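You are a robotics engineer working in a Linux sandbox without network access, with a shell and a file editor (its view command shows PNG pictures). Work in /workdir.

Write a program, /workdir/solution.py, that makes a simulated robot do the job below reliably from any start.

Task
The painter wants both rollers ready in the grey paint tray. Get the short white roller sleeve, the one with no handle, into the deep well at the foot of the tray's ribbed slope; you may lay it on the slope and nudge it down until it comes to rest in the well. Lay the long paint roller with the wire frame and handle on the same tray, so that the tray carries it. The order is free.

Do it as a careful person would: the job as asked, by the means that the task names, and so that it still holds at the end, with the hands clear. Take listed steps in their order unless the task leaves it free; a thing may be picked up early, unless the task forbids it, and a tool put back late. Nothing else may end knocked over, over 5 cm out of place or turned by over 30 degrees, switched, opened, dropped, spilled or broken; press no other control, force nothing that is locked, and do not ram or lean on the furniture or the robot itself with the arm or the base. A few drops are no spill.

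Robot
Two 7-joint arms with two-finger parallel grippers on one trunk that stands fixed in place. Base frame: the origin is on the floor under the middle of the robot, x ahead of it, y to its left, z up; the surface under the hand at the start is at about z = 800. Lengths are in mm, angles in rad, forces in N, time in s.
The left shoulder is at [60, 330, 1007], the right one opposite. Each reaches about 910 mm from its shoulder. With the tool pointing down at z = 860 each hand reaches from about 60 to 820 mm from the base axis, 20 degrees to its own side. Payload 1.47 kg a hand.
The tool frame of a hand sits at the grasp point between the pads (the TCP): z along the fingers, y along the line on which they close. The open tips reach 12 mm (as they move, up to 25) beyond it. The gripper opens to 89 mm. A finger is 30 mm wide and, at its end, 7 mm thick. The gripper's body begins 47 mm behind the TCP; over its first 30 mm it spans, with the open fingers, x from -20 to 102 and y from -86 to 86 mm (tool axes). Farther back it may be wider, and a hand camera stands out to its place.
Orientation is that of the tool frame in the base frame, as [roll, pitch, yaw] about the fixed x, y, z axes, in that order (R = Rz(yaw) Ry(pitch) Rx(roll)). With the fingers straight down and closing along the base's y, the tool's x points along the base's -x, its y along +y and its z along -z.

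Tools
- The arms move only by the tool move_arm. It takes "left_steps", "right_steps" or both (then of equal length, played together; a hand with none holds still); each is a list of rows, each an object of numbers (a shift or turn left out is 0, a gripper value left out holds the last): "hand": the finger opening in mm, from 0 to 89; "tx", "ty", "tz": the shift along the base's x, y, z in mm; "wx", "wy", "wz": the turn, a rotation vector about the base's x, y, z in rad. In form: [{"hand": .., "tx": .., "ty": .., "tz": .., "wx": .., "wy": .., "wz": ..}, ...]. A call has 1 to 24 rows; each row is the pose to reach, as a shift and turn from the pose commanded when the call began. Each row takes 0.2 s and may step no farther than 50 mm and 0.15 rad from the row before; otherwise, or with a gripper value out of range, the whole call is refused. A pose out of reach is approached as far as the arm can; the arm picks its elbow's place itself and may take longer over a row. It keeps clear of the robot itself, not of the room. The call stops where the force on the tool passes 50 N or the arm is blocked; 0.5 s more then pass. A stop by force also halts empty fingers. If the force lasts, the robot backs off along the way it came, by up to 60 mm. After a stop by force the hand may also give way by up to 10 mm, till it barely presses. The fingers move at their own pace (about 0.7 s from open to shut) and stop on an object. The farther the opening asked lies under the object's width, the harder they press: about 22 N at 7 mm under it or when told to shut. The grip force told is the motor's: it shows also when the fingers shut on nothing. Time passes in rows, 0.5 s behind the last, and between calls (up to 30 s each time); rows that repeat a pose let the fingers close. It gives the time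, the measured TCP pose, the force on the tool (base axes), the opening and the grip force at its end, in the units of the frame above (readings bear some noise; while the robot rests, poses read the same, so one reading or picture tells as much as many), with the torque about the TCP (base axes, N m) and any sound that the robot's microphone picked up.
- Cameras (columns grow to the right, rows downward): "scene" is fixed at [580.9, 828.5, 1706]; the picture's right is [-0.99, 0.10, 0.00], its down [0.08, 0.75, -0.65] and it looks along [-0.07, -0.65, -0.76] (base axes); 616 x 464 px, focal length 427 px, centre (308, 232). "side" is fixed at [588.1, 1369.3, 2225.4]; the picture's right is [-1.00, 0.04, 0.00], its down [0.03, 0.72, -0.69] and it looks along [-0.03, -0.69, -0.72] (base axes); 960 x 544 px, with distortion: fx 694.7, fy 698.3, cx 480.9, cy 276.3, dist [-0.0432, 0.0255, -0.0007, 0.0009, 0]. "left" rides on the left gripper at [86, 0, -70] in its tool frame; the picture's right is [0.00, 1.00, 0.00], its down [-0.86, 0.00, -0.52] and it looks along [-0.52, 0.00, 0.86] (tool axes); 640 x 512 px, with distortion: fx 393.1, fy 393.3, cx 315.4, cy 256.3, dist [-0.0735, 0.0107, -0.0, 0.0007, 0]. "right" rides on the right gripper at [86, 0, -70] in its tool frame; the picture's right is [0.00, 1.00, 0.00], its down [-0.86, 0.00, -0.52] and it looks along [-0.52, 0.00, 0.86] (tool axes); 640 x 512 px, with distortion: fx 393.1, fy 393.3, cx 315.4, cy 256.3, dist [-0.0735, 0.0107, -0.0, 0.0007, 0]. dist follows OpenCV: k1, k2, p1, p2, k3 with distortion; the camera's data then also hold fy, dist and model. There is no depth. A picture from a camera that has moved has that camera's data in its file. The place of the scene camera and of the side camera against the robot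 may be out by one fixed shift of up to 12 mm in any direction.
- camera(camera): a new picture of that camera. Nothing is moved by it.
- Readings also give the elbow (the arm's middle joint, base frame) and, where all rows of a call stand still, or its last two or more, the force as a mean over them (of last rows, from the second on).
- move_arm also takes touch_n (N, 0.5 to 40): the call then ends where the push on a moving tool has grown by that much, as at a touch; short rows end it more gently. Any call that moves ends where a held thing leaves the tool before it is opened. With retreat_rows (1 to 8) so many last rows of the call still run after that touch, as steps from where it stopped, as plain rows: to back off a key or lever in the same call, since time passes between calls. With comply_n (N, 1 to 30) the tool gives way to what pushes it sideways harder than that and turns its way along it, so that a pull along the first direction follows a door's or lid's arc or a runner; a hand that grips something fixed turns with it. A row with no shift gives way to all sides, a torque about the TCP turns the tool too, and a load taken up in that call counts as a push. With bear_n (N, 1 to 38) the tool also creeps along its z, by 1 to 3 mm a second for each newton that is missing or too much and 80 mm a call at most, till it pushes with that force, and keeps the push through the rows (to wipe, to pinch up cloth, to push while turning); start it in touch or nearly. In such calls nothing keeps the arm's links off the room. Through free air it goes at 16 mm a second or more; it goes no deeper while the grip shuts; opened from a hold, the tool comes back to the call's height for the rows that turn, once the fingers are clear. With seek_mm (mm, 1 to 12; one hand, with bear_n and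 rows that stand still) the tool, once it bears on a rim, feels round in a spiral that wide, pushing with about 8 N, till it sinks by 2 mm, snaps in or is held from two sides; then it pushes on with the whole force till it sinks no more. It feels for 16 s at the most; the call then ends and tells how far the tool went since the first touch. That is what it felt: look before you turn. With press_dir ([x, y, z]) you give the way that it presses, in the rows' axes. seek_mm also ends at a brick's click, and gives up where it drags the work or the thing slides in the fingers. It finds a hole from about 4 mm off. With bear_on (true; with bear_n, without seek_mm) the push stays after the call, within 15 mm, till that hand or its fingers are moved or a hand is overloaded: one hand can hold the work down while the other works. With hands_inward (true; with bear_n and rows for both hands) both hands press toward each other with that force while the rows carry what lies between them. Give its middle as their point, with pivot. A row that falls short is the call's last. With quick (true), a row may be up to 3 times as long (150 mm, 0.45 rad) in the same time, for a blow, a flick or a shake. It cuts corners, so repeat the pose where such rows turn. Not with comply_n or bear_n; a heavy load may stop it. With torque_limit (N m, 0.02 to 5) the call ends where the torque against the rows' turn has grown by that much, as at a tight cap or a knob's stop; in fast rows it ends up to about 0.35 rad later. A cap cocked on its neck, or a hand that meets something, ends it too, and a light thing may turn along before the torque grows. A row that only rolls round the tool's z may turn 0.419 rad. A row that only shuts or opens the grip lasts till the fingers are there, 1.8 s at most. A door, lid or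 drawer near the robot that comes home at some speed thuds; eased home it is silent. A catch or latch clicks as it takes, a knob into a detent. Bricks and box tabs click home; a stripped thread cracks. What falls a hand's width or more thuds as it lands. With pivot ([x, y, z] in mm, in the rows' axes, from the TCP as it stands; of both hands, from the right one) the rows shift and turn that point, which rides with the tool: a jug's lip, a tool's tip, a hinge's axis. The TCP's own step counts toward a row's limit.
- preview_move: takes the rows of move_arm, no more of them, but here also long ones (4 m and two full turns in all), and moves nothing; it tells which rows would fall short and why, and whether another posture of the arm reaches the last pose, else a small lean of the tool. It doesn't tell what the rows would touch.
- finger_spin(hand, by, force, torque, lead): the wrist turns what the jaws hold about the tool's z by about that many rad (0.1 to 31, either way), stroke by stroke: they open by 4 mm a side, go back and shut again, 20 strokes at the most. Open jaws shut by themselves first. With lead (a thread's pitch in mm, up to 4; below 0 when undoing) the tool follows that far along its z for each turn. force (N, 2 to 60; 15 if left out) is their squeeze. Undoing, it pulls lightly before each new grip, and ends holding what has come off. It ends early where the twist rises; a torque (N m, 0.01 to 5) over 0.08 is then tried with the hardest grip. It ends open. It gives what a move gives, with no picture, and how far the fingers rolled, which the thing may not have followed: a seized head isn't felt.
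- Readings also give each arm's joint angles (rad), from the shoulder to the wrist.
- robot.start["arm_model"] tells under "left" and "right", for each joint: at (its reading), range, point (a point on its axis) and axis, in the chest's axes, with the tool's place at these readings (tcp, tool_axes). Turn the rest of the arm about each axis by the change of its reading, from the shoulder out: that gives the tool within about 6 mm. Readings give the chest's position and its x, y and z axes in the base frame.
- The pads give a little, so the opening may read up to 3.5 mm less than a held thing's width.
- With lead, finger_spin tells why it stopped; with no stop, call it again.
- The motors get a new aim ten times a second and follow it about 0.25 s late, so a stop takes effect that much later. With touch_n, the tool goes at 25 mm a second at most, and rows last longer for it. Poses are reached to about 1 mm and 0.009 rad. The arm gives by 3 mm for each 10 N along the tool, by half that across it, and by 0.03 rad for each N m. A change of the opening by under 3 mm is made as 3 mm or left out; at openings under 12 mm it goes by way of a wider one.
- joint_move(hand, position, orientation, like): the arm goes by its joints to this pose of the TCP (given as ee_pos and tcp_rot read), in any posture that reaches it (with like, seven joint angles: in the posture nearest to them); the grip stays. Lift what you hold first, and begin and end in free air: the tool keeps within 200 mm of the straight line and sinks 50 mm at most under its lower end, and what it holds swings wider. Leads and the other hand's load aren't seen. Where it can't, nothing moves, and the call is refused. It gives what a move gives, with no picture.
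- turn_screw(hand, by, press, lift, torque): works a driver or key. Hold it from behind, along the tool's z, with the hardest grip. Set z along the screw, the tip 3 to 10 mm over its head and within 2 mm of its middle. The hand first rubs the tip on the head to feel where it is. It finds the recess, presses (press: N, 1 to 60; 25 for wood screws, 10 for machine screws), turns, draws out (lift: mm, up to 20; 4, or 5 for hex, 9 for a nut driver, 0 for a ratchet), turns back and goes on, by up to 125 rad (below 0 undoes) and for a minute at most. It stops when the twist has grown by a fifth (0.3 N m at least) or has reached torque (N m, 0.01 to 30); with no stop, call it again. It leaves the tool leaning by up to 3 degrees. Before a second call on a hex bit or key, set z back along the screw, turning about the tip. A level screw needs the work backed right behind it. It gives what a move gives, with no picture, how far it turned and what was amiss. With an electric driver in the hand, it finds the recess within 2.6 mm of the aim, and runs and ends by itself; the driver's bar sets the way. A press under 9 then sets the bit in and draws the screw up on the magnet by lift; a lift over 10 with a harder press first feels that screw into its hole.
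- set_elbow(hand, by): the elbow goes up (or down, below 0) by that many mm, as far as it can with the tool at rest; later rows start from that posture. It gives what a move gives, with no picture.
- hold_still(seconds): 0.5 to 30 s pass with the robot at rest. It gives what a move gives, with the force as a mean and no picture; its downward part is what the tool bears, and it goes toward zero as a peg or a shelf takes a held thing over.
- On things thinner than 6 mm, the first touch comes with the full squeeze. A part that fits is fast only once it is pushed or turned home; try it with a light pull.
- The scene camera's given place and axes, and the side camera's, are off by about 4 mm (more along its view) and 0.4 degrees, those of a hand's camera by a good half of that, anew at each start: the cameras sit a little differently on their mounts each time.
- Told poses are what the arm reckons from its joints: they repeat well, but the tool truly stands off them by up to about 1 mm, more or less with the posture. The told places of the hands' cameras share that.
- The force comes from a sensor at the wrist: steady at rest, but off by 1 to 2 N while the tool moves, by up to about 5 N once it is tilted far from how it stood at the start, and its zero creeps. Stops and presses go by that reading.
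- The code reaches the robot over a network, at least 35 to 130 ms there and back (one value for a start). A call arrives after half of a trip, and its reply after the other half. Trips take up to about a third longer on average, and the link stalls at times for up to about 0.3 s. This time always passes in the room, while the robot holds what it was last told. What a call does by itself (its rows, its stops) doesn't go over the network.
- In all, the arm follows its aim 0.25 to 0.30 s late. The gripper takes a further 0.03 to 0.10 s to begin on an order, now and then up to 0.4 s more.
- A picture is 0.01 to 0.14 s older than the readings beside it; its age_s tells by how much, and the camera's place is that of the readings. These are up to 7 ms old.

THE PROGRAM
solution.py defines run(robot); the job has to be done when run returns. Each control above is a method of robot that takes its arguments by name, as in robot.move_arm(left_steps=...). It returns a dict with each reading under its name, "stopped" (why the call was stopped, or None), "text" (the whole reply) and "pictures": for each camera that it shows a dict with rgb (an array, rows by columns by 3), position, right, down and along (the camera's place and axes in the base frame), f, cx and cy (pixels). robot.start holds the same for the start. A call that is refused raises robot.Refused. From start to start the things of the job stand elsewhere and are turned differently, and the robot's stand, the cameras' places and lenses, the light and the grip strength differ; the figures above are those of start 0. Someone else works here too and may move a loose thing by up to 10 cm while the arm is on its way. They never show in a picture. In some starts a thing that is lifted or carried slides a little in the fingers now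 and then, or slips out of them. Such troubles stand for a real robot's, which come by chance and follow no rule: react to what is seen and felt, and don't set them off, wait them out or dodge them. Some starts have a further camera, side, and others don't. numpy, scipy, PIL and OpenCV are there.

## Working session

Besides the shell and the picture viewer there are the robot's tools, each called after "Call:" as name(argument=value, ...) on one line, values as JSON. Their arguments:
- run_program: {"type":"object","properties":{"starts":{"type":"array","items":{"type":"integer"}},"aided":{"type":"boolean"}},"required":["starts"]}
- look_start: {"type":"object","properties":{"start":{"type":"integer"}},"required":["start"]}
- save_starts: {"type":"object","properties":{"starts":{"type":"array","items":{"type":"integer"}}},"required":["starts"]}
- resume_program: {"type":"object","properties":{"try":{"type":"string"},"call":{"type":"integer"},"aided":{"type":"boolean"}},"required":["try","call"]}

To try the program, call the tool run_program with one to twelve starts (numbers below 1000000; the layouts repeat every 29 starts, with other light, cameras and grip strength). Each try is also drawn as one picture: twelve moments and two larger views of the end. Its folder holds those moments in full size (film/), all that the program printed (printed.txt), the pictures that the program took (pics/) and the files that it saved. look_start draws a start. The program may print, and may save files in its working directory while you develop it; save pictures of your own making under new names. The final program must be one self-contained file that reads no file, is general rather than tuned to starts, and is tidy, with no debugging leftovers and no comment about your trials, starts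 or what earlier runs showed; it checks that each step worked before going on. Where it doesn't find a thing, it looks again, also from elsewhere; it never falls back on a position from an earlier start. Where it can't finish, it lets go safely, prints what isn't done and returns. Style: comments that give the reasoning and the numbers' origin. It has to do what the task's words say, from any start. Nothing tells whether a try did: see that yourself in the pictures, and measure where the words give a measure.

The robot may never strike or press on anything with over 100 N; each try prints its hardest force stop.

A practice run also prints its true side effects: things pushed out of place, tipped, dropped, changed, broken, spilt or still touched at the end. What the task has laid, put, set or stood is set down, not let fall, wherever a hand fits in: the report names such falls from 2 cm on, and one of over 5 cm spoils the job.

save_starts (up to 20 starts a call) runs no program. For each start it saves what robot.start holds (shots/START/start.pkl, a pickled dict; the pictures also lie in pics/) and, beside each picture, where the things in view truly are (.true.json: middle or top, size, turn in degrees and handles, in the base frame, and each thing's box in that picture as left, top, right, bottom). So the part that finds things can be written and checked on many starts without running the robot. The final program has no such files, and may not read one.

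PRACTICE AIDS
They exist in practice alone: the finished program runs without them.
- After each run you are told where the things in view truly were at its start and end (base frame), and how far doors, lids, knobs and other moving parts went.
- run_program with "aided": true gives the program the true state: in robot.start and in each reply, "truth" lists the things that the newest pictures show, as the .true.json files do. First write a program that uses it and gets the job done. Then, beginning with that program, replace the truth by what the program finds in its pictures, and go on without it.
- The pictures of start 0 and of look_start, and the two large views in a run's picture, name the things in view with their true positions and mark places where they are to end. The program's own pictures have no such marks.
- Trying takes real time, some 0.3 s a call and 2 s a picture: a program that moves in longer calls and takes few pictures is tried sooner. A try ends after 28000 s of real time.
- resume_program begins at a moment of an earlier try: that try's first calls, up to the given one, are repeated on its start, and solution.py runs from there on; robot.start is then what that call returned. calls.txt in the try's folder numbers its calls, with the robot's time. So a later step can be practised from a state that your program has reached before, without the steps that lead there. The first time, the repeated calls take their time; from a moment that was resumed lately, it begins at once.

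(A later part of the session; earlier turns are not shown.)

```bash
                for quality, rough in search_bench(self.look(place, 440.0), size, heights)[:3]:
                    if quality > LIKELY:
                        views = self.look(rough.centre, close_up)
                        found = search_bench(views, size, heights, rough.centre)
                        if found and found[0][0] > SURE:
                            yield found[0][1], views
            except Mishap as mishap:
                print(mishap)
                self.recover()

    def find_sleeve(self, near):
        for sleeve, views in self.find_cylinders(near, SLEEVE_SPOTS, SLEEVE, SLEEVE_HEIGHTS, 280.0):
            return sleeve, views
        raise Mishap("the sleeve wasn't found")

    def find_roller(self, near):
        for head, views in self.find_cylinders(near, ROLLER_SPOTS, HEAD, HEAD_HEIGHTS, 400.0):
            score, roller = find_handle(views, head)
            if score > 0.4:
                return roller, views
        raise Mishap("the long roller wasn't found")

    def watch_tray(self):
        """Someone may have moved the tray. The left hand is full, so the right one looks from the side."""
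        target = self.tray.to_base([0.0, 0.0, RIM_Z + 15.0])
        poses = [Arm.viewpoint(target, 580.0, heading, 0.9) for heading in np.arange(1.2, 2.3, 0.2)]
        poses = [pose for pose in poses if self.right.reaches(pose)]
        # Furthest from the left wrist and forearm first: there they hide least.
        wrist = backed_off(self.left.pose, 220.0).p
        poses.sort(key=lambda pose: -np.linalg.norm(pose.p - wrist) - 0.3 * pose.p[0])
        for pose in poses[::2]:
            if not self.right.can_follow(self.right.route(pose)):
                continue
            self.right.travel(pose, OPEN)
            view = self.right.view()
            quality, tray = max(fit_tray([view], self.tray), search_tray(view, self.tray))
            if quality > SURE_TRAY:
                # The two cameras differ by up to 10 mm, and the view from above was the better one.
                if np.linalg.norm(np.subtract(tray, self.tray) * [1.0, 1.0, TRAY_HALF[0]]) > 12.0:
                    self.tray = tray
                return

    # ---- taking and laying

    def choose(self, arm, grasps, onward=lambda grasp: []):
        """The cheapest grasp for which the arm gets through the whole way."""
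        def cost(grasp):
            tried = sum(close_to(grasp.pose, pose, 15.0, 0.5) for pose in self.tried)
            return grasp.cost + 1.5 * tried + 5.0 * meets_tray(grasp, self.tray)

        failed = []
        for grasp in sorted(grasps, key=cost):
            if any(close_to(grasp.pose, pose, 30.0, 0.15) for pose in failed):
                continue
            if arm.can_follow(arm.route(shifted(grasp.pose, UP * HOVER)) + [grasp.pose] + onward(grasp)):
                return grasp
            failed.append(grasp.pose)
        raise Mishap(f"the {arm.side} hand has no way to take it")

    def take(self, arm, grasp, cylinder, size, views):
        """Look from just above whether the thing is still there, and take it. Returns it as now seen."""
        arm.travel(shifted(grasp.pose, UP * HOVER), grasp.opening)
        view = arm.view()
        fitted, shares = fit_cylinder(views + [view], cylinder, size, shift=5.0, tilt=0.04)
        shift = fitted.centre - cylinder.centre
        if shares[-1][1] < 0.6 or filled(view, fitted, size) < 0.7 or np.linalg.norm(shift) > 10.0:
            raise Mishap("the thing has been moved")
        pose = shifted(grasp.pose, shift)
        self.tried.append(pose)
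        if arm.move(pose, feel=True) and arm.pose.p[2] > pose.p[2] + 5.0:
            raise Mishap("the hand met something on its way down")
        arm.grip(*grasp.widths)
        arm.taken_at = arm.pose
        return fitted

    def lay(self, pose_for):
        """Lower the left hand's load until the tray bears it, let go and draw away.

        pose_for(tray) tells where that should be. A load may have slid in the fingers, so it is
        the touch that counts; but one over 20 mm too high is the rim or something else.
        """
        left = self.left
        for _ in range(3):
            self.watch_tray()
            pose, height = pose_for(self.tray), left.pose.p[2]
            left.move(left.lifted(pose, height))
            left.move(shifted(pose, UP * 70.0))
            if left.move(shifted(pose, UP * -20.0), feel=True) and left.pose.p[2] < pose.p[2] + 20.0:
                left.release()
                left.move(backed_off(left.pose, 60.0))
                return
            left.move(left.lifted(pose, height))
        raise Mishap("the tray wasn't felt where it is seen")

    def hand_over(self, held):
        """Pass the sleeve from the right hand to the left; returns it in the left tool's frame."""
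        right, left = self.right, self.left
        held = held._replace(axis=held.axis * np.sign(held.axis @ held.centre))    # toward the free end
        # The hands meet at right angles, each leaning 45 degrees from its own side.
        down_left, down_right = unit(np.array([0.0, 1.0, -1.0])), unit(np.array([0.0, -1.0, -1.0]))
        if abs(held.axis[2]) > 0.7:
            axis, closing = down_left, level(0.0)       # held by its end
        else:
            axis, closing = level(0.0), -down_right     # held crosswise
        R = axes_from(axis, closing) @ axes_from(held.axis, np.array([0.0, 1.0, 0.0])).T
        left.make_room(MEETING)
        right.move(Pose(MEETING - R @ held.centre, R))
        # 20 mm off its middle the left fingers clear the right ones. They stay 7 mm back, so that
        # the sleeve will reach the well's floor before their tips do.
        sleeve = carried(right.pose, held)
        pose = backed_off(Pose(sleeve.centre + 20.0 * sleeve.axis, axes_from(sleeve.axis, down_right)), 7.0)
        left.travel(backed_off(pose, 110.0), 66.0)
        left.move(backed_off(pose, 60.0))
        try:
            if left.move(pose, feel=True) and not close_to(left.pose, pose, 8.0, 0.1):
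                raise Mishap("the left hand met something in the hand-over")
            left.grip(*SLEEVE_WIDTHS)
        except Mishap:
            left.move(backed_off(pose, 110.0))
            raise
        left.taken_at = None
        right.release()
        right.move(backed_off(right.pose, 90.0))
        return carried(inverse(left.pose), sleeve)

    def move_sleeve(self, sleeve, views):
        # Straight by the left hand where that leans little; else by way of the right hand.
        by_left, by_right = sleeve_grasps(self.left, sleeve), sleeve_grasps(self.right, sleeve)
        easy = not stands(sleeve) and any(grasp.pose.R[2, 2] < -0.95 for grasp in by_left)
        arm, grasps = (self.left, by_left) if easy or not by_right else (self.right, by_right)
        arm.other.make_room(sleeve.centre)
        sleeve = self.take(arm, self.choose(arm, grasps), sleeve, SLEEVE, views)
        held = carried(inverse(arm.pose), sleeve)
        held = Cylinder(held.centre * [1, 0, 1], unit(held.axis * [1, 0, 1]))    # centred by the pads
        arm.move(arm.lifted(arm.pose, arm.pose.p[2] + 130.0))
        if arm is self.right:
            held = self.hand_over(held)

        def pose_for(tray):
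            return well_pose(self.left, held, tray, self.bridged)

        self.left.move(self.left.lifted(pose_for(self.tray), MEETING[2]))
        self.lay(pose_for)

    def move_roller(self, roller, views):
        left = self.left

        def onward(grasp):
            return roller_way(left, grasp.pose, roller, self.tray)

        self.right.make_room(roller.centre)
        grasps = [grasp._replace(cost=grasp.cost + left.strain(onward(grasp)[-1]))
                  for grasp in roller_grasps(left, roller)]
        grasp = self.choose(left, grasps, onward)
        head = self.take(left, grasp, Cylinder(roller.centre, roller.axis), HEAD, views)
        roller = Roller(*head, unit(roller.out - dot(roller.out, head.axis) * head.axis), roller.shift)
        in_hand = chain(inverse(roller_frame(roller)), left.pose)
        for pose in roller_way(left, left.pose, roller, self.tray):
            left.move(pose)
        self.lay(lambda tray: chain(roller_goal(tray), in_hand))

    # ---- the whole

    def recover(self):
        """Set down what is still held and bring both arms into their resting posture."""
        for arm in sorted((self.right, self.left), key=lambda arm: bool(arm.load)):
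            try:
                if arm.load:
                    arm.put_back()
                arm.park()
            except Mishap as mishap:
                print(mishap)

    def see_to(self, find, is_done, move, near):
        """Look for a thing and move it until it is seen in its place. Returns it there, or None."""
        for _ in range(ROUNDS):
            try:
                thing, views = find(near)
                near = thing.centre
                if self.tray is None or np.linalg.norm(near[:2] - self.tray[:2]) < 300.0:
                    self.find_tray()
                if is_done(thing, self.tray):
                    return thing
                move(thing, views)
            except Mishap as mishap:
                print(mishap)
                self.recover()
            for arm in (self.right, self.left):
                if arm.let_go_at is not None:
                    near, arm.let_go_at = arm.let_go_at, None
        return None

    def still_in_well(self, spot):
        """Look at that spot of the tray. The handle hides part of the sleeve, so less is asked of it."""
        place = self.tray.to_base(spot)
        try:
            found = search_bench(self.look(place, 280.0), SLEEVE, SLEEVE_HEIGHTS, place)
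        except Mishap as mishap:
            print(mishap)
            return False
        return any(quality > LIKELY and in_well(sleeve, self.tray) for quality, sleeve in found)


def run(robot):
    job = Job(robot)
    job.recover()
    sleeve_near = roller_near = None
    for _ in range(2):
        # The sleeve comes first, as the long roller's handle will bridge the well.
        sleeve = job.see_to(job.find_sleeve, in_well, job.move_sleeve, sleeve_near)
        spot = sleeve and job.tray.to_own(sleeve.centre)
        roller = job.see_to(job.find_roller, on_tray, job.move_roller, roller_near)
        if sleeve is None or job.still_in_well(spot):
            break
        job.bridged = roller is not None
        sleeve_near, roller_near, sleeve = sleeve.centre, roller and roller.centre, None
    job.recover()
    if sleeve is None:
        print("Not done: the sleeve isn't seen in the tray's well.")
    if roller is None:
        print("Not done: the long roller isn't seen on the tray.")
    if sleeve and roller:
        print("Both rollers are seen in their places.")
E
python3 - <<'E'
p=open('src/p1_see.py').read()
p=p.replace('''class Tray(''','''def tray_top(x, y):
    """Height of the tray's surface at these points of its frame; beside it, that of the bench."""
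    floor = np.minimum(slope_z(x), WELL_Z + np.maximum(x - WELL_X[1], 0.0))
    wall = ramp(np.maximum(np.abs(x) + WELL_X[0], np.abs(y) - WELL_HALF_Y), 0.0, 14.0)
    inside = (np.abs(x) < TRAY_HALF[0] + 3.0) & (np.abs(y) < TRAY_HALF[1] + 3.0)
    return np.where(inside, np.maximum(floor, WELL_Z + wall * (RIM_Z - WELL_Z)), BENCH)


class Tray(''')
p=p.replace("WELL_X, WELL_HALF_Y = (-149.0, -55.0), 115.0","WELL_X, WELL_HALF_Y = (-149.0, -50.0), 115.0")
p=p.replace("FLAT_INCLINE = -0.056            # the handle is thinner than the head: it dips on a flat top\n","")
a=p.index("def best_cylinders("); b=p.index("def find_handle(")
p=p[:a]+'''def cylinder_guesses(views, size, heights, near):
    """Places and axes worth testing: lying at one of the heights or, for the sleeve, standing."""
    low, high = ([150.0, -850.0], [1020.0, 850.0]) if near is None else (near[:2] - 140, near[:2] + 140)
    xy = np.stack(np.meshgrid(*map(np.arange, low, high, (7.0, 7.0))), -1).reshape(-1, 2)
    headings = level(np.linspace(0.0, np.pi, int(size.length / 6.5), endpoint=False))
    poses = [(z, headings) for z in heights]
    if size is SLEEVE:
        poses.append((BENCH + size.length / 2, UP[None]))
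    centres, axes = [], []
    for z, directions in poses:
        places = np.column_stack([xy, np.full(len(xy), z)])
        # A quick test spares most of the work: every picture must show a roller's colours there.
        places = places[np.min([view.at(places, view.roller)[0] for view in views], axis=0) > 0.5]
        centres.append(np.repeat(places, len(directions), 0))
        axes.append(np.tile(directions, (len(places), 1)))
    return np.concatenate(centres), np.concatenate(axes)


def search_bench(views, size, heights, near=None):
    """Cylinders on the bench, or within 140 mm of `near`: a list of (quality, cylinder), best first."""
    centres, axes = cylinder_guesses(views, size, heights, near)
    score = np.zeros(len(centres))
    for view, first in product(views, range(0, len(centres), 5000)):
        batch = slice(first, first + 5000)
        score[batch] += contrast(view, view.roller, centres[batch], axes[batch], size, 6.0).mean(-1) / len(views)
    fits = []
    while len(fits) < 8 and np.any(score > 0.25):
        i = score.argmax()
        score[(np.linalg.norm(centres - centres[i], axis=1) < 25.0) & (np.abs(axes @ axes[i]) > 0.9)] = 0.0
        cylinder, shares = fit_cylinder(views, Cylinder(centres[i], axes[i]), size)
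        quality = np.mean([on * min(1.0, seen / 0.7) * filled(view, cylinder, size)
                           for view, (seen, on) in zip(views, shares)])
        fits.append((quality, cylinder))
    found = []
    for quality, cylinder in sorted(fits, key=lambda fit: -fit[0]):
        if all(np.linalg.norm(cylinder.centre - better.centre) > 70.0 for _, better in found):
            found.append((quality, cylinder))
    return found


'''+p[b:]
p=p.replace("def find_handle(views, head, inclines):","def find_handle(views, head):")
p=p.replace("    side, incline, shift = np.array(list(product((1, -1), inclines, np.arange(-14.0, 15.0, 2.0)))).T","    side, incline, shift = np.array(list(product((1, -1), np.arange(-0.4, 0.7, 0.015), np.arange(-14, 15, 2)))).T")
open('src/p1_see.py','w').write(p)
E
cat > dev/wrap.py <<'E'


# ======== practice wrapper (not part of the final program)
import pickle as _pk, time as _tm, builtins as _bi
_run = run
_LOG = []
_ST = {'truth': None, 't': 0, 'n': 0}
_OUT = open('dev.txt', 'w')
def _p(*a): _bi.print(*a, file=_OUT); _OUT.flush()
def print(*a): _bi.print(*a); _p('**', f"[{_ST['n']}] t={_ST['t']}", *a)
def _tr():
    out = []
    for t in _ST['truth'] or []:
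        if 'centre' in t and t['name'] in ('roller sleeve', 'paint roller', 'paint tray'):
            out.append(f"{t['name'].split()[-1]}{[int(c) for c in t['centre']]}y{t['yaw']:.0f}t{t['tilt']}".replace(' ', ''))
    return ' '.join(out)
def _f(x):
    if isinstance(x, Tray): return f'Tray({x.x:.1f},{x.y:.1f},{np.degrees(x.yaw):.1f})'
    if isinstance(x, np.ndarray): return (str(np.round(x).astype(int).tolist() if np.abs(x).max() > 1.5 else np.round(x, 2).tolist()) if x.ndim == 1 else 'z' + _f(x[:, 2]) + 'x' + _f(x[:, 0])).replace(' ', '')
    if isinstance(x, View): return f'V{x.n}'
    if isinstance(x, (tuple, list)): return '(' + ','.join(_f(y) for y in x) + ')'
    if isinstance(x, (float, np.floating)): return f'{x:.2f}'
    return str(x)
_HOOK = []
class _Proxy:
    def __init__(s, r): s.r = r; s.start = r.start; s.Refused = r.Refused
    def __getattr__(s, name):
        def call(**k):
            for h in _HOOK: k = h(s.r, name, k) or k
            try: o = getattr(s.r, name)(**k)
            except s.r.Refused as e: _p('   REFUSED', name, str(e)[:200]); raise
            _ST['n'] += 1; n = _ST['n']
            if 't' in o: _ST['t'] = o['t']
            if 'left_ee_pos' in o: _ST['last'] = o
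            if name == 'camera': _ST['truth'] = o.get('truth')
            if name == 'preview_move' and 'fall short' in o['text']: _p('   preview:', o['text'][:160])
            if name == 'move_arm' and 'out of reach' in o['text']: _p(f'   [{n}] SHORT', [l for l in o['text'].split('\n') if 'out of reach' in l or 'joint angles' in l])
            if o.get('stopped'): _p(f"   [{n}] t={_ST['t']} STOP", o['stopped'][10:60], o.get('left_ee_pos'), o.get('right_ee_pos'), o.get('left_opening'), o.get('right_opening'))
            if o.get('heard'): _p(f'   [{n}] HEARD', o['heard'])
            return o
        return call
_vinit = View.__init__
def _vi(self, picture, wood, hidden=()):
    _vinit(self, picture, wood, hidden); self.n = len(_LOG)
    p = dict(picture); p['rgb'] = cv2.imencode('.png', p['rgb'])[1]
    _LOG.append(dict(pic=p, wood=wood, hidden=hidden, truth=_ST['truth'], call=_ST['n'], t=_ST['t']))
    if _tr() != _ST.get('shown'): _p(f'   V{self.n} [{_ST["n"]}] t={_ST["t"]} truth', _tr()); _ST['shown'] = _tr()
View.__init__ = _vi
def _spy(name, fmt, holder=None):
    f = globals()[name] if holder is None else holder.__dict__[name]
    def w(*a, **k):
        r = f(*a, **k); _p(f'  {name} [{_ST["n"]}]', fmt(a, r)); return r
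    if holder is None: globals()[name] = w
    else: setattr(holder, name, w)
_spy('search_bench', lambda a, r: _f(a[0]) + ' ' + _f(r[:1]) + ' next ' + _f([(q, c.centre.round()) for q, c in r[1:2]]))
_spy('search_tray', lambda a, r: _f(a[0]) + _f(r) + (' local ' + _f(fit_tray([a[0]], a[1])) if a[1] else ''))
_spy('find_handle', lambda a, r: _f(r))
_spy('choose', lambda a, r: a[1].side + _f(r[:3]) + (' MEETS' if meets_tray(r, a[0].tray) else ''), Job)
_spy('take', lambda a, r: _f(r) + f' open {a[1].opening}', Job)
_spy('lay', lambda a, r: _f(a[1](a[0].tray)) + f' dz {a[0].left.let_go_at[2] - a[1](a[0].tray).p[2]:.1f}', Job)
_JOB = []
_ji = Job.__init__
def _ji2(self, robot): _ji(self, robot); _JOB.append(self)
Job.__init__ = _ji2
def run(robot):
    try: _run(_Proxy(robot))
    finally: _pk.dump(_LOG, open('log.pkl', 'wb'))
E
./build.sh; sed -i 's/(822.,842.,864.),True)/SLEEVE_HEIGHTS)/; s/(829.0, 850.0, 872.0, 894.0),False)/HEAD_HEIGHTS)/' dev/e1.py
python3 - <<'E'
import sys; sys.path.insert(0,'/workdir/dev')
from e1 import *
import sol
for run in ['8_1','9_0','9_4','9_7','9_9','9_14','9_20']:
    L=load(run)
    for i,e in enumerate(L):
        if e['pic']['along'][2]>-0.6 and e['pic']['along'][1]>0.5 and e['pic']['position'][2]>1150 and truth(e,'paint tray'):
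            t=truth(e,'paint tray'); T=Tray(*t['centre'][:2],np.radians(t['yaw'])); v=view(e)
            q,f=search_tray(v,Tray(T.x+60,T.y-60,T.yaw)); print(run,i,round(q,2),np.round([f.x-T.x,f.y-T.y,np.degrees(f.yaw-T.yaw)],1),'local at moved', round(fit_tray([v],Tray(T.x+60,T.y-5,T.yaw))[0],2),round(fit_tray([v],Tray(T.x+5,T.y-45,T.yaw))[0],2))
    for i,d in pairs(L):
        vs=[view(L[i]),view(L[i+1])]; T=thead(L[i+1])
        if T is not None and d>100 and all(v.at(T.centre[None],v.clear)[0][0]>.9 for v in vs) and np.linalg.norm(vs[0].project(T.centre)-[320,200])<90:
            h,_=fit_cylinder(vs,T,HEAD); s,r=find_handle(vs,h); print('   handle',i,round(s,2),r.out.round(2),round(r.shift,1),truth(L[i],'paint roller')['yaw'])
E
```

```text
   handle 14 0.87 [ 0.07  1.   -0.07] -5.5 -94.0
   handle 16 0.91 [ 0.07  1.   -0.01] -4.0 -94.0
   handle 22 0.76 [-0.06  1.   -0.  ] -6.0 -87.0
   handle 17 0.78 [-1.    0.01 -0.02] -6.7 -1.0
   handle 21 0.77 [0.07 0.99 0.08] 0.8 -94.0
   handle 23 0.81 [0.08 1.   0.  ] -4.5 -94.0
   handle 29 0.66 [-0.09  1.   -0.01] -6.2 -85.0
   handle 30 0.87 [-0.51  0.85 -0.11] -6.0 -59.0
   handle 32 0.83 [-0.51  0.85 -0.12] -5.3 -59.0
   handle 46 0.9 [-0.1  -0.99  0.13] -6.0 85.0
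   handle 23 0.81 [ 0.99  0.11 -0.06] -5.4 -174.0
   handle 27 0.88 [ 0.99  0.11 -0.07] -6.0 -174.0
   handle 29 0.8 [ 0.99  0.11 -0.07] -6.0 -174.0
   handle 33 0.87 [ 0.99  0.11 -0.07] -6.0 -174.0
   handle 35 0.8 [ 0.99  0.11 -0.07] -5.4 -174.0
   handle 39 0.88 [ 0.99  0.11 -0.08] -6.0 -174.0
   handle 41 0.78 [ 0.99  0.11 -0.06] -5.2 -174.0
   handle 42 0.83 [-0.82  0.57 -0.09] -6.0 -35.0
   handle 23 0.91 [ 0.03 -1.   -0.02] -6.0 92.0
   handle 29 0.84 [-0.19 -0.98  0.04] -6.2 79.0
```

```bash
cd /workdir && cat build.sh && wc -l src/*.py && cat src/p1_see.py
```

```text
#!/bin/sh
cd /workdir
cat src/p1_see.py src/p2_arm.py src/p3_job.py > src/sol.py
if [ "$1" = final ]; then cp src/sol.py solution.py; else cat src/sol.py dev/wrap.py $1 > solution.py; fi
python3 -c "import ast;ast.parse(open('solution.py').read())"
   412 src/p1_see.py
   298 src/p2_arm.py
   419 src/p3_job.py
  1129 src/sol.py
  2258 total
"""Put the short roller sleeve into the paint tray's well and lay the long roller on the tray.

The sleeve stands beyond the left arm's reach and the well may lie beyond the right arm's, so
the right hand lifts the sleeve and hands it over; the left hand lays it on the well's floor.
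The left hand then lays the long roller's head on the ribbed slope, its handle on the rim.
Things are found by fitting their outlines to the hand cameras' pictures. Every step is checked
by sight or touch, and after a miss or a slip the thing is looked for anew.

Lengths are in mm and angles in rad, in the base frame unless a name says otherwise.
"""
from collections import namedtuple
from itertools import product

import cv2
import numpy as np
from scipy.spatial.transform import Rotation

BENCH = 800.0

# Sizes of the things, measured in pictures.
Size = namedtuple("Size", "radius length rounding")
SLEEVE = Size(20.0, 100.0, 7.0)
HEAD = Size(29.0, 234.0, 5.0)
GRIP = Size(16.0, 80.0, 0.0)        # the black part of the long roller's handle
GRIP_AT = 215.0                  # from the head's axis to the middle of that part
COLLAR_AT = 160.0                # ... to the yellow collar in front of it
WIRE_AT = 101.0                  # ... to the straight wire, a finger clear of its bend
HANDLE_END = 272.0

# The tray's frame: origin in its middle, x from the well up the slope.
TRAY_HALF = np.array([170.0, 140.0])
RIM_Z, RIM_WIDTH = 865.0, 8.0
WELL_Z = 804.0
WELL_X, WELL_HALF_Y = (-149.0, -50.0), 115.0
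RIB_PITCH, RIB_SWEEP = 16.0, 0.18

UP = np.array([0.0, 0.0, 1.0])
Pose = namedtuple("Pose", "p R")
Cylinder = namedtuple("Cylinder", "centre axis")
Roller = namedtuple("Roller", "centre axis out shift")   # out: toward the handle, which is
                                                         # set off along the axis by shift


def unit(v):
    return v / (np.linalg.norm(v, axis=-1, keepdims=True) + 1e-9)


def dot(a, b):
    return np.sum(a * b, axis=-1, keepdims=True)


def turned(rotvec):
    return Rotation.from_rotvec(rotvec).as_matrix()


def level(angle):
    """Level unit vectors with these headings."""
    angle = np.asarray(angle, float)
    return np.stack([np.cos(angle), np.sin(angle), np.zeros_like(angle)], -1)


def ramp(x, low, high):
    return np.clip((x - low) / (high - low), 0.0, 1.0)


def slope_z(x):
    """Height of the ribbed slope at x in the tray's frame."""
    return 831.0 + 0.15 * x


def tray_top(x, y):
    """Height of the tray's surface at these points of its frame; beside it, that of the bench."""
    floor = np.minimum(slope_z(x), WELL_Z + np.maximum(x - WELL_X[1], 0.0))
    wall = ramp(np.maximum(np.abs(x) + WELL_X[0], np.abs(y) - WELL_HALF_Y), 0.0, 14.0)
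    inside = (np.abs(x) < TRAY_HALF[0] + 3.0) & (np.abs(y) < TRAY_HALF[1] + 3.0)
    return np.where(inside, np.maximum(floor, WELL_Z + wall * (RIM_Z - WELL_Z)), BENCH)


class Tray(namedtuple("Tray", "x y yaw")):
    """Place of the tray. Its frame keeps the base frame's z."""

    def to_base(self, points):
        return np.asarray(points, float) @ turned(UP * self.yaw).T + [self.x, self.y, 0.0]

    def to_own(self, points):
        return (np.asarray(points, float) - [self.x, self.y, 0.0]) @ turned(UP * self.yaw)


# ---------------------------------------------------------------------------------- pictures

def log_colours(picture):
    rgb = cv2.GaussianBlur(picture["rgb"].astype(np.float32), (0, 0), 0.8)
    red, green, blue = cv2.split(np.log(rgb + 2.0))
    return red - blue, red - green, blue


def wood_colour(picture):
    """The bench's colour in this camera: the reference that takes out light and colour cast."""
    warm, tint, blue = log_colours(picture)
    wood = (warm > 0.45) & (warm < 1.1) & (blue > np.log(25.0))
    if wood.mean() < 0.02:
        return 0.7, 0.27, np.log(55.0)      # a usual bench
    return [float(np.median(channel[wood])) for channel in (warm, tint, blue)]


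class View:
    """One picture, with its camera model and the colour maps that the finders read."""

    def __init__(self, picture, wood, hidden=()):
        self.picture = picture
        self.position = np.asarray(picture["position"], float)
        self.axes = np.array([picture["right"], picture["down"], picture["along"]], float)
        warm, tint, blue = (c - w for c, w in zip(log_colours(picture), wood))
        # Against the wood, white and grey are 0.5 less warm and yellow 0.4 warmer. Wood, white
        # and grey lie on one line of tint against warmth; yellow is 0.2 off it.
        tint = tint - 0.38 * warm
        self.blue = blue
        self.neutral = ramp(-warm, 0.2, 0.38) * ramp(-np.abs(tint), -0.14, -0.08)
        self.yellow = ramp(warm, 0.05, 0.22) * ramp(-tint, 0.06, 0.13)
        self.white = blue - 0.5 * warm          # wood 0, tray 0.75, fleece 1.1
        self.black = -(blue + np.maximum(warm, -0.2)) / 0.3
        # The fleece is cream, -0.42 on this scale; white plastic has -0.51 and the tray -0.57.
        cream = cv2.medianBlur(warm - 2.0 * tint + 0.07 * blue, 5)
        fleece = (ramp(cream, -0.515, -0.465) * ramp(-warm, 0.2, 0.38) * ramp(blue, -0.2, 0.1)
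                  * ramp(-np.abs(cv2.medianBlur(tint, 5)), -0.06, -0.04))
        # A roller is fleece with yellow ends. Thin seams between two other colours are dropped.
        self.roller = cv2.morphologyEx(np.maximum(fleece, self.yellow), cv2.MORPH_OPEN, np.ones((5, 5)))
        self.roller = cv2.morphologyEx(self.roller, cv2.MORPH_CLOSE, np.ones((5, 5)))
        self.clear = np.ones(blue.shape, np.float32)
        for corners in hidden:
            hull = cv2.convexHull(np.clip(self.project(corners), -3e3, 3e3).astype(np.int32))
            cv2.fillConvexPoly(self.clear, hull, 0.0)

    def project(self, points):
        local = (points - self.position) @ self.axes.T
        depth = np.maximum(local[..., 2], 5.0)
        x, y = local[..., 0] / depth, local[..., 1] / depth
        k1, k2, p1, p2, k3 = self.picture.get("dist", [0.0] * 5)
        r2 = np.minimum(x * x + y * y, 2.0)     # the lens model holds only near the picture
        gain = 1.0 + r2 * (k1 + r2 * (k2 + r2 * k3))
        u = x * gain + 2 * p1 * x * y + p2 * (r2 + 2 * x * x)
        v = y * gain + 2 * p2 * x * y + p1 * (r2 + 2 * y * y)
        f = self.picture["f"]
        return np.stack([self.picture["cx"] + f * u,
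                         self.picture["cy"] + self.picture.get("fy", f) * v], -1)

    def read(self, uv, *maps):
        """The maps' values at these pixels; 0 outside the picture."""
        flat = uv.reshape(-1, 2).astype(np.float32)
        grid = np.concatenate([flat, np.zeros((1024 - len(flat) % 1024, 2), np.float32)])
        grid = grid.reshape(-1, 1024, 2)
        return [cv2.remap(m, grid, None, cv2.INTER_LINEAR).ravel()[:len(flat)]
                .reshape(uv.shape[:-1]) for m in maps]

    def at(self, points, *maps):
        return self.read(self.project(points), *maps)


# ------------------------------------------------------------------------------ edge fitting

LEAST_FALL = {"white": 0.06, "roller": 0.35}       # well above the grain of each map


def find_edges(view, channel, points, tangents, reach):
    """Look across a model's outline, `reach` mm either way, for a fall in that colour map.

    Returns the outline's pixels and normals, each edge's offset in pixels, whether it is
    distinct, and whether the place could be seen.
    """
    uv = view.project(points)
    along = unit(view.project(points + tangents) - uv)
    normals = np.stack([along[:, 1], -along[:, 0]], -1)
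    per_mm = view.picture["f"] / np.linalg.norm(points - view.position, axis=1)
    steps = np.linspace(-1.25, 1.25, 31)
    offsets = np.maximum(reach * per_mm, 4.0)[:, None] * steps
    clear, value = view.read(uv[:, None] + offsets[..., None] * normals[:, None],
                             view.clear, getattr(view, channel))
    steepness = value[:, 2:-4] - value[:, 4:-2]
    best = np.argmax(steepness * (1.0 - 0.5 * steps[3:-3] ** 2), axis=1)    # near edges first
    rows = np.arange(len(points))
    seen = clear.min(axis=1) > 0.99
    distinct = seen & (value[rows, best] - value[rows, best + 6] > LEAST_FALL[channel]) & (0 < best) & (best < 24)
    return uv, normals, offsets[rows, best + 3], distinct, seen


def fit_outline(views, channel, outline, spread, reaches):
    """Move a model until its outline lies on the pictures' edges (robust Gauss-Newton).

    outline(change, view) gives 3-D points and tangents for a change of the model's parameters;
    `spread` tells how far each is expected to change. Returns the change and, for each view,
    which points were seen and which lie on an edge.
    """
    spread = np.asarray(spread, float)
    change = np.zeros(len(spread))
    for reach in reaches:
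        rows, gaps = [np.diag(1.0 / spread)], [-change / spread]
        for view in views:
            points, tangents = outline(change, view)
            uv, normals, offset, distinct, _ = find_edges(view, channel, points, tangents, reach)
            slopes = [dot(view.project(outline(change + d, view)[0]) - uv, normals)[:, 0] / d.sum()
                      for d in np.diag(spread * 1e-3)]
            noise = edge_noise(view, points)[distinct]
            rows.append(np.array(slopes).T[distinct] / noise[:, None])
            gaps.append(offset[distinct] / noise)
        rows, gaps = np.vstack(rows), np.concatenate(gaps)
        weight = np.ones(len(gaps))
        for _ in range(6):
            step = np.linalg.lstsq(rows * weight[:, None], gaps * weight, rcond=None)[0]
            weight = 1.0 / np.sqrt(1.0 + (rows @ step - gaps) ** 2)
            weight[:len(spread)] = 1.0
        change = change + step
    support = []
    for view in views:
        points, tangents = outline(change, view)
        _, _, offset, distinct, seen = find_edges(view, channel, points, tangents, 5.0)
        support.append((seen, distinct & (np.abs(offset) < 1.5 * edge_noise(view, points))))
    return change, support


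def edge_noise(view, points):
    """In pixels: one pixel of blur, and 1 mm for the camera's mount and rounded edges."""
    return 1.0 + view.picture["f"] / np.linalg.norm(points - view.position, axis=1)


# --------------------------------------------------------------------------------- cylinders

def silhouette(view, centre, axis, size, count, grown=0.0):
    """Points and tangents round the outline of cylinders (arrays ... x 3) as the view sees them.

    There are `count` points on each of: one side, one end, the other side, the other end.
    Rounded edges make it the outline of a smaller, sharp cylinder, set out by their radius.
    """
    radius, length = size.radius - size.rounding, size.length - 2 * size.rounding
    centre, axis = centre[..., None, :], axis[..., None, :]
    sight = centre - view.position
    ahead = dot(sight, axis)
    away = sight - ahead * axis
    grazing = np.arcsin(np.minimum(radius / (np.linalg.norm(away, axis=-1, keepdims=True) + 1e-9), 0.95))
    away = unit(away)
    side = np.cross(axis, away)
    share = ((np.arange(count) + 0.5) / count * 2.0 - 1.0)[:, None]
    points, tangents = [], []
    for sign in (1.0, -1.0):
        points.append(centre + sign * share * length / 2 * axis
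                      + radius * (sign * np.cos(grazing) * side - np.sin(grazing) * away))
        tangents.append(np.broadcast_to(sign * axis, points[-1].shape))
        # Of an end that faces the camera the far arc is outline, else the near one.
        far = np.where(sign * ahead + length / 2 < 0, 1.0, -1.0)
        angle = share * 0.9 * (np.pi / 2 + far * grazing)
        points.append(centre + sign * length / 2 * axis
                      + radius * (far * np.cos(angle) * away - sign * np.sin(angle) * side))
        tangents.append(-far * np.sin(angle) * away - sign * np.cos(angle) * side)
    points, tangents = np.concatenate(points, -2), np.concatenate(tangents, -2)
    outward = unit(np.cross(tangents, points - view.position))
    return points + (size.rounding + grown) * outward, tangents


def contrast(view, channel, centres, axes, size, margin):
    """For each cylinder and outline part, up to 1: the colour map is higher inside than outside."""
    rings = silhouette(view, centres, axes, size, 4, np.reshape([-margin, margin], (2, 1, 1, 1)))[0]
    (inside, outside), clear = view.at(rings, channel, view.clear)
    seen = clear.min(axis=0)
    # What can't be seen counts a little, so that a thing partly in view still ranks.
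    score = np.clip(inside - outside, -0.5, 1.0) * seen + 0.2 * (1.0 - seen)
    return score.reshape(len(centres), 4, 4).mean(-1)


def fit_cylinder(views, guess, size, shift=12.0, tilt=0.1):
    """Refine a white cylinder. Returns it and, for each view, the shares seen and confirmed."""
    across = unit(np.cross(guess.axis, UP if abs(guess.axis[2]) < 0.7 else level(0.0)))
    tilts = np.array([across, np.cross(guess.axis, across)])

    def changed(change):
        return Cylinder(guess.centre + change[:3], unit(guess.axis + change[3:] @ tilts))

    change, support = fit_outline(
        views, "roller", lambda c, view: silhouette(view, *changed(c), size, 14),
        [shift] * 3 + [tilt] * 2, (12.0, 8.0, 5.0, 4.0))
    return changed(change), [(seen.mean(), on.sum() / max(seen.sum(), 1)) for seen, on in support]


def filled(view, cylinder, size):
    """Share of the cylinder's picture that has a roller's colours."""
    side = unit(np.cross(cylinder.axis, cylinder.centre - view.position))
    points = np.array([cylinder.centre + t * size.length * cylinder.axis + s * size.radius * side
                       for t in np.linspace(-0.42, 0.42, 9) for s in (-0.6, 0.0, 0.6)])
    roller, clear = view.at(points, view.roller, view.clear)
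    return float((roller * clear).sum() / max(clear.sum(), 1.0))


def cylinder_guesses(views, size, heights, near):
    """Places and axes worth testing: lying at one of the heights or, for the sleeve, standing."""
    low, high = ([150.0, -850.0], [1020.0, 850.0]) if near is None else (near[:2] - 140, near[:2] + 140)
    xy = np.stack(np.meshgrid(*map(np.arange, low, high, (7.0, 7.0))), -1).reshape(-1, 2)
    headings = level(np.linspace(0.0, np.pi, int(size.length / 6.5), endpoint=False))
    poses = [(z, headings) for z in heights]
    if size is SLEEVE:
        poses.append((BENCH + size.length / 2, UP[None]))
    centres, axes = [], []
    for z, directions in poses:
        places = np.column_stack([xy, np.full(len(xy), z)])
        # A quick test spares most of the work: every picture must show a roller's colours there.
        places = places[np.min([view.at(places, view.roller)[0] for view in views], axis=0) > 0.5]
        centres.append(np.repeat(places, len(directions), 0))
        axes.append(np.tile(directions, (len(places), 1)))
    return np.concatenate(centres), np.concatenate(axes)


def search_bench(views, size, heights, near=None):
    """Cylinders on the bench, or within 140 mm of `near`: a list of (quality, cylinder), best first."""
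    centres, axes = cylinder_guesses(views, size, heights, near)
    score = np.zeros(len(centres))
    for view, first in product(views, range(0, len(centres), 5000)):
        batch = slice(first, first + 5000)
        score[batch] += contrast(view, view.roller, centres[batch], axes[batch], size, 6.0).mean(-1) / len(views)
    fits = []
    while len(fits) < 8 and np.any(score > 0.25):
        i = score.argmax()
        score[(np.linalg.norm(centres - centres[i], axis=1) < 25.0) & (np.abs(axes @ axes[i]) > 0.9)] = 0.0
        cylinder, shares = fit_cylinder(views, Cylinder(centres[i], axes[i]), size)
        quality = np.mean([on * min(1.0, seen / 0.7) * filled(view, cylinder, size)
                           for view, (seen, on) in zip(views, shares)])
        fits.append((quality, cylinder))
    found = []
    for quality, cylinder in sorted(fits, key=lambda fit: -fit[0]):
        if all(np.linalg.norm(cylinder.centre - better.centre) > 70.0 for _, better in found):
            found.append((quality, cylinder))
    return found


def find_handle(views, head):
    """Complete a roller's head by its handle, black with a yellow collar. Returns (score, roller)."""
    across = unit(np.cross(head.axis, UP))
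    above = np.cross(across, head.axis)
    side, incline, shift = np.array(list(product((1, -1), np.arange(-0.4, 0.7, 0.015), np.arange(-14, 15, 2)))).T
    outs = (side * np.cos(incline))[:, None] * across + np.sin(incline)[:, None] * above
    roots = head.centre + shift[:, None] * head.axis
    score = 0.0
    for view in views:
        grip = sum(contrast(view, view.black, roots + GRIP_AT * outs, outs, GRIP, margin)[:, ::2].mean(-1)
                   for margin in (2.5, 5.0)) / 2
        collar = (roots + COLLAR_AT * outs)[:, None] + np.linspace(-9, 9, 5)[:, None] * head.axis
        score = score + (grip + view.at(collar, view.yellow)[0].mean(-1)) / (2 * len(views))
    # The score's top is flat: take its middle, not its first point.
    top = (score > score.max() - 0.04) & (side == side[score.argmax()])
    return score.max(), Roller(*head, unit(outs[top].mean(0)), shift[top].mean())


# -------------------------------------------------------------------------------------- tray

def rim_outline(tray):
    """Points and tangents on the rim's outer and inner edge, short of its rounded corners."""
    points, tangents = [], []
    for inset, z, way in ((1.0, RIM_Z - 3.0, -1.0), (RIM_WIDTH, RIM_Z - 1.0, 1.0)):
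        for k, sign in product((0, 1), (1.0, -1.0)):
            side = np.full((24, 3), z)
            side[:, k] = sign * (TRAY_HALF[k] - inset)
            side[:, 1 - k] = np.linspace(-1, 1, 24) * (TRAY_HALF[1 - k] - 25.0)
            points.append(side)
            # The rim is whiter than what lies on either side of it.
            tangents.append(np.tile(way * np.cross(UP, sign * np.eye(3)[k]), (24, 1)))
    return tray.to_base(np.vstack(points)), np.vstack(tangents) @ turned(UP * tray.yaw).T


def fit_tray(views, guess, reaches=(12.0, 8.0, 5.0, 4.0)):
    """Refine the tray's place. Returns (quality, tray); it takes an end and a side to fix it."""
    change, support = fit_outline(
        views, "white", lambda c, view: rim_outline(Tray(*(np.array(guess) + c))), [10.0, 10.0, 0.05], reaches)
    on = np.max([on for _, on in support], axis=0).reshape(2, 2, 2, -1).mean(-1)
    return float(on.mean(axis=(0, 2)).min()), Tray(*(np.array(guess) + change))


def rib_strength(view, tray):
    """How clearly the slope shows ribs at their pitch: tells the tray's two ends apart."""
    x, y = np.meshgrid(np.arange(36.0, 36.0 + 6 * RIB_PITCH), np.arange(-90.0, 91.0, 3.0))
    swept = x - RIB_SWEEP * np.abs(y)
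    blue, clear = view.at(tray.to_base(np.stack([swept, y, slope_z(swept)], -1)), view.blue, view.clear)
    detail = np.clip(np.diff(blue, axis=1), -0.05, 0.05) * (clear[:, 1:] * clear[:, :-1] > 0.99)
    return sum(abs((detail * np.exp(2j * np.pi * k * x[:, 1:] / RIB_PITCH)).mean()) for k in (1, 2, 3))


def search_tray(view, known=None):
    """Find the tray as a grey rectangle on wood. Returns (quality, tray).

    Its ends are told apart by the ribs or, where a roller hides these, by its `known` heading.
    """
    cell = 5.0
    x, y = np.meshgrid(np.arange(0.0, 1100.0, cell), np.arange(-400.0, 1000.0, cell))
    neutral, blue, clear = view.at(np.stack([x, y, np.full_like(x, RIM_Z - 10.0)], -1),
                                   view.neutral, view.blue, view.clear)
    grey = ((2.0 * neutral * ramp(blue, -0.5, -0.2) - 1.0) * clear).astype(np.float32)
    u, v = np.meshgrid(*[np.arange(-50, 51) * cell] * 2)
    peaks = []
    for yaw in np.radians(np.arange(0.0, 180.0, 3.0)):
        beyond = np.maximum(np.abs(u * np.cos(yaw) + v * np.sin(yaw)) - TRAY_HALF[0],
                            np.abs(v * np.cos(yaw) - u * np.sin(yaw)) - TRAY_HALF[1])
        inside, ring = beyond < 0, (beyond >= 0) & (beyond < 25)
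        kernel = (inside / inside.sum() + (inside & (beyond > -25)) / ring.sum() - ring / ring.sum())
        match = cv2.filter2D(grey, -1, kernel.astype(np.float32), borderType=cv2.BORDER_CONSTANT)
        match[(x < 250) | (x > 850)] = -3.0     # beyond lie the floor and the wall, grey too
        peaks.append((match.max(), Tray(x.flat[match.argmax()], y.flat[match.argmax()], yaw)))
    # Seen in part, the tray matches nearly as well crosswise: keep both ways.
    first = max(peaks)[1]
    second = max(peak for peak in peaks if abs(np.cos(peak[1].yaw - first.yaw)) < 0.5)[1]
    fits = [fit_tray([view], rough, (25.0, 15.0, 8.0, 5.0, 4.0)) for rough in (first, second)]
    fits += [(quality, tray._replace(yaw=tray.yaw - np.pi)) for quality, tray in fits]
    ribs = [rib_strength(view, tray) for _, tray in fits]
    if max(ribs) > 2.5 * sorted(ribs)[-2]:
        return fits[np.argmax(ribs)]
    if known is not None:
        return max(fits, key=lambda fit: np.cos(fit[1].yaw - known.yaw))
    return 0.0, first
```

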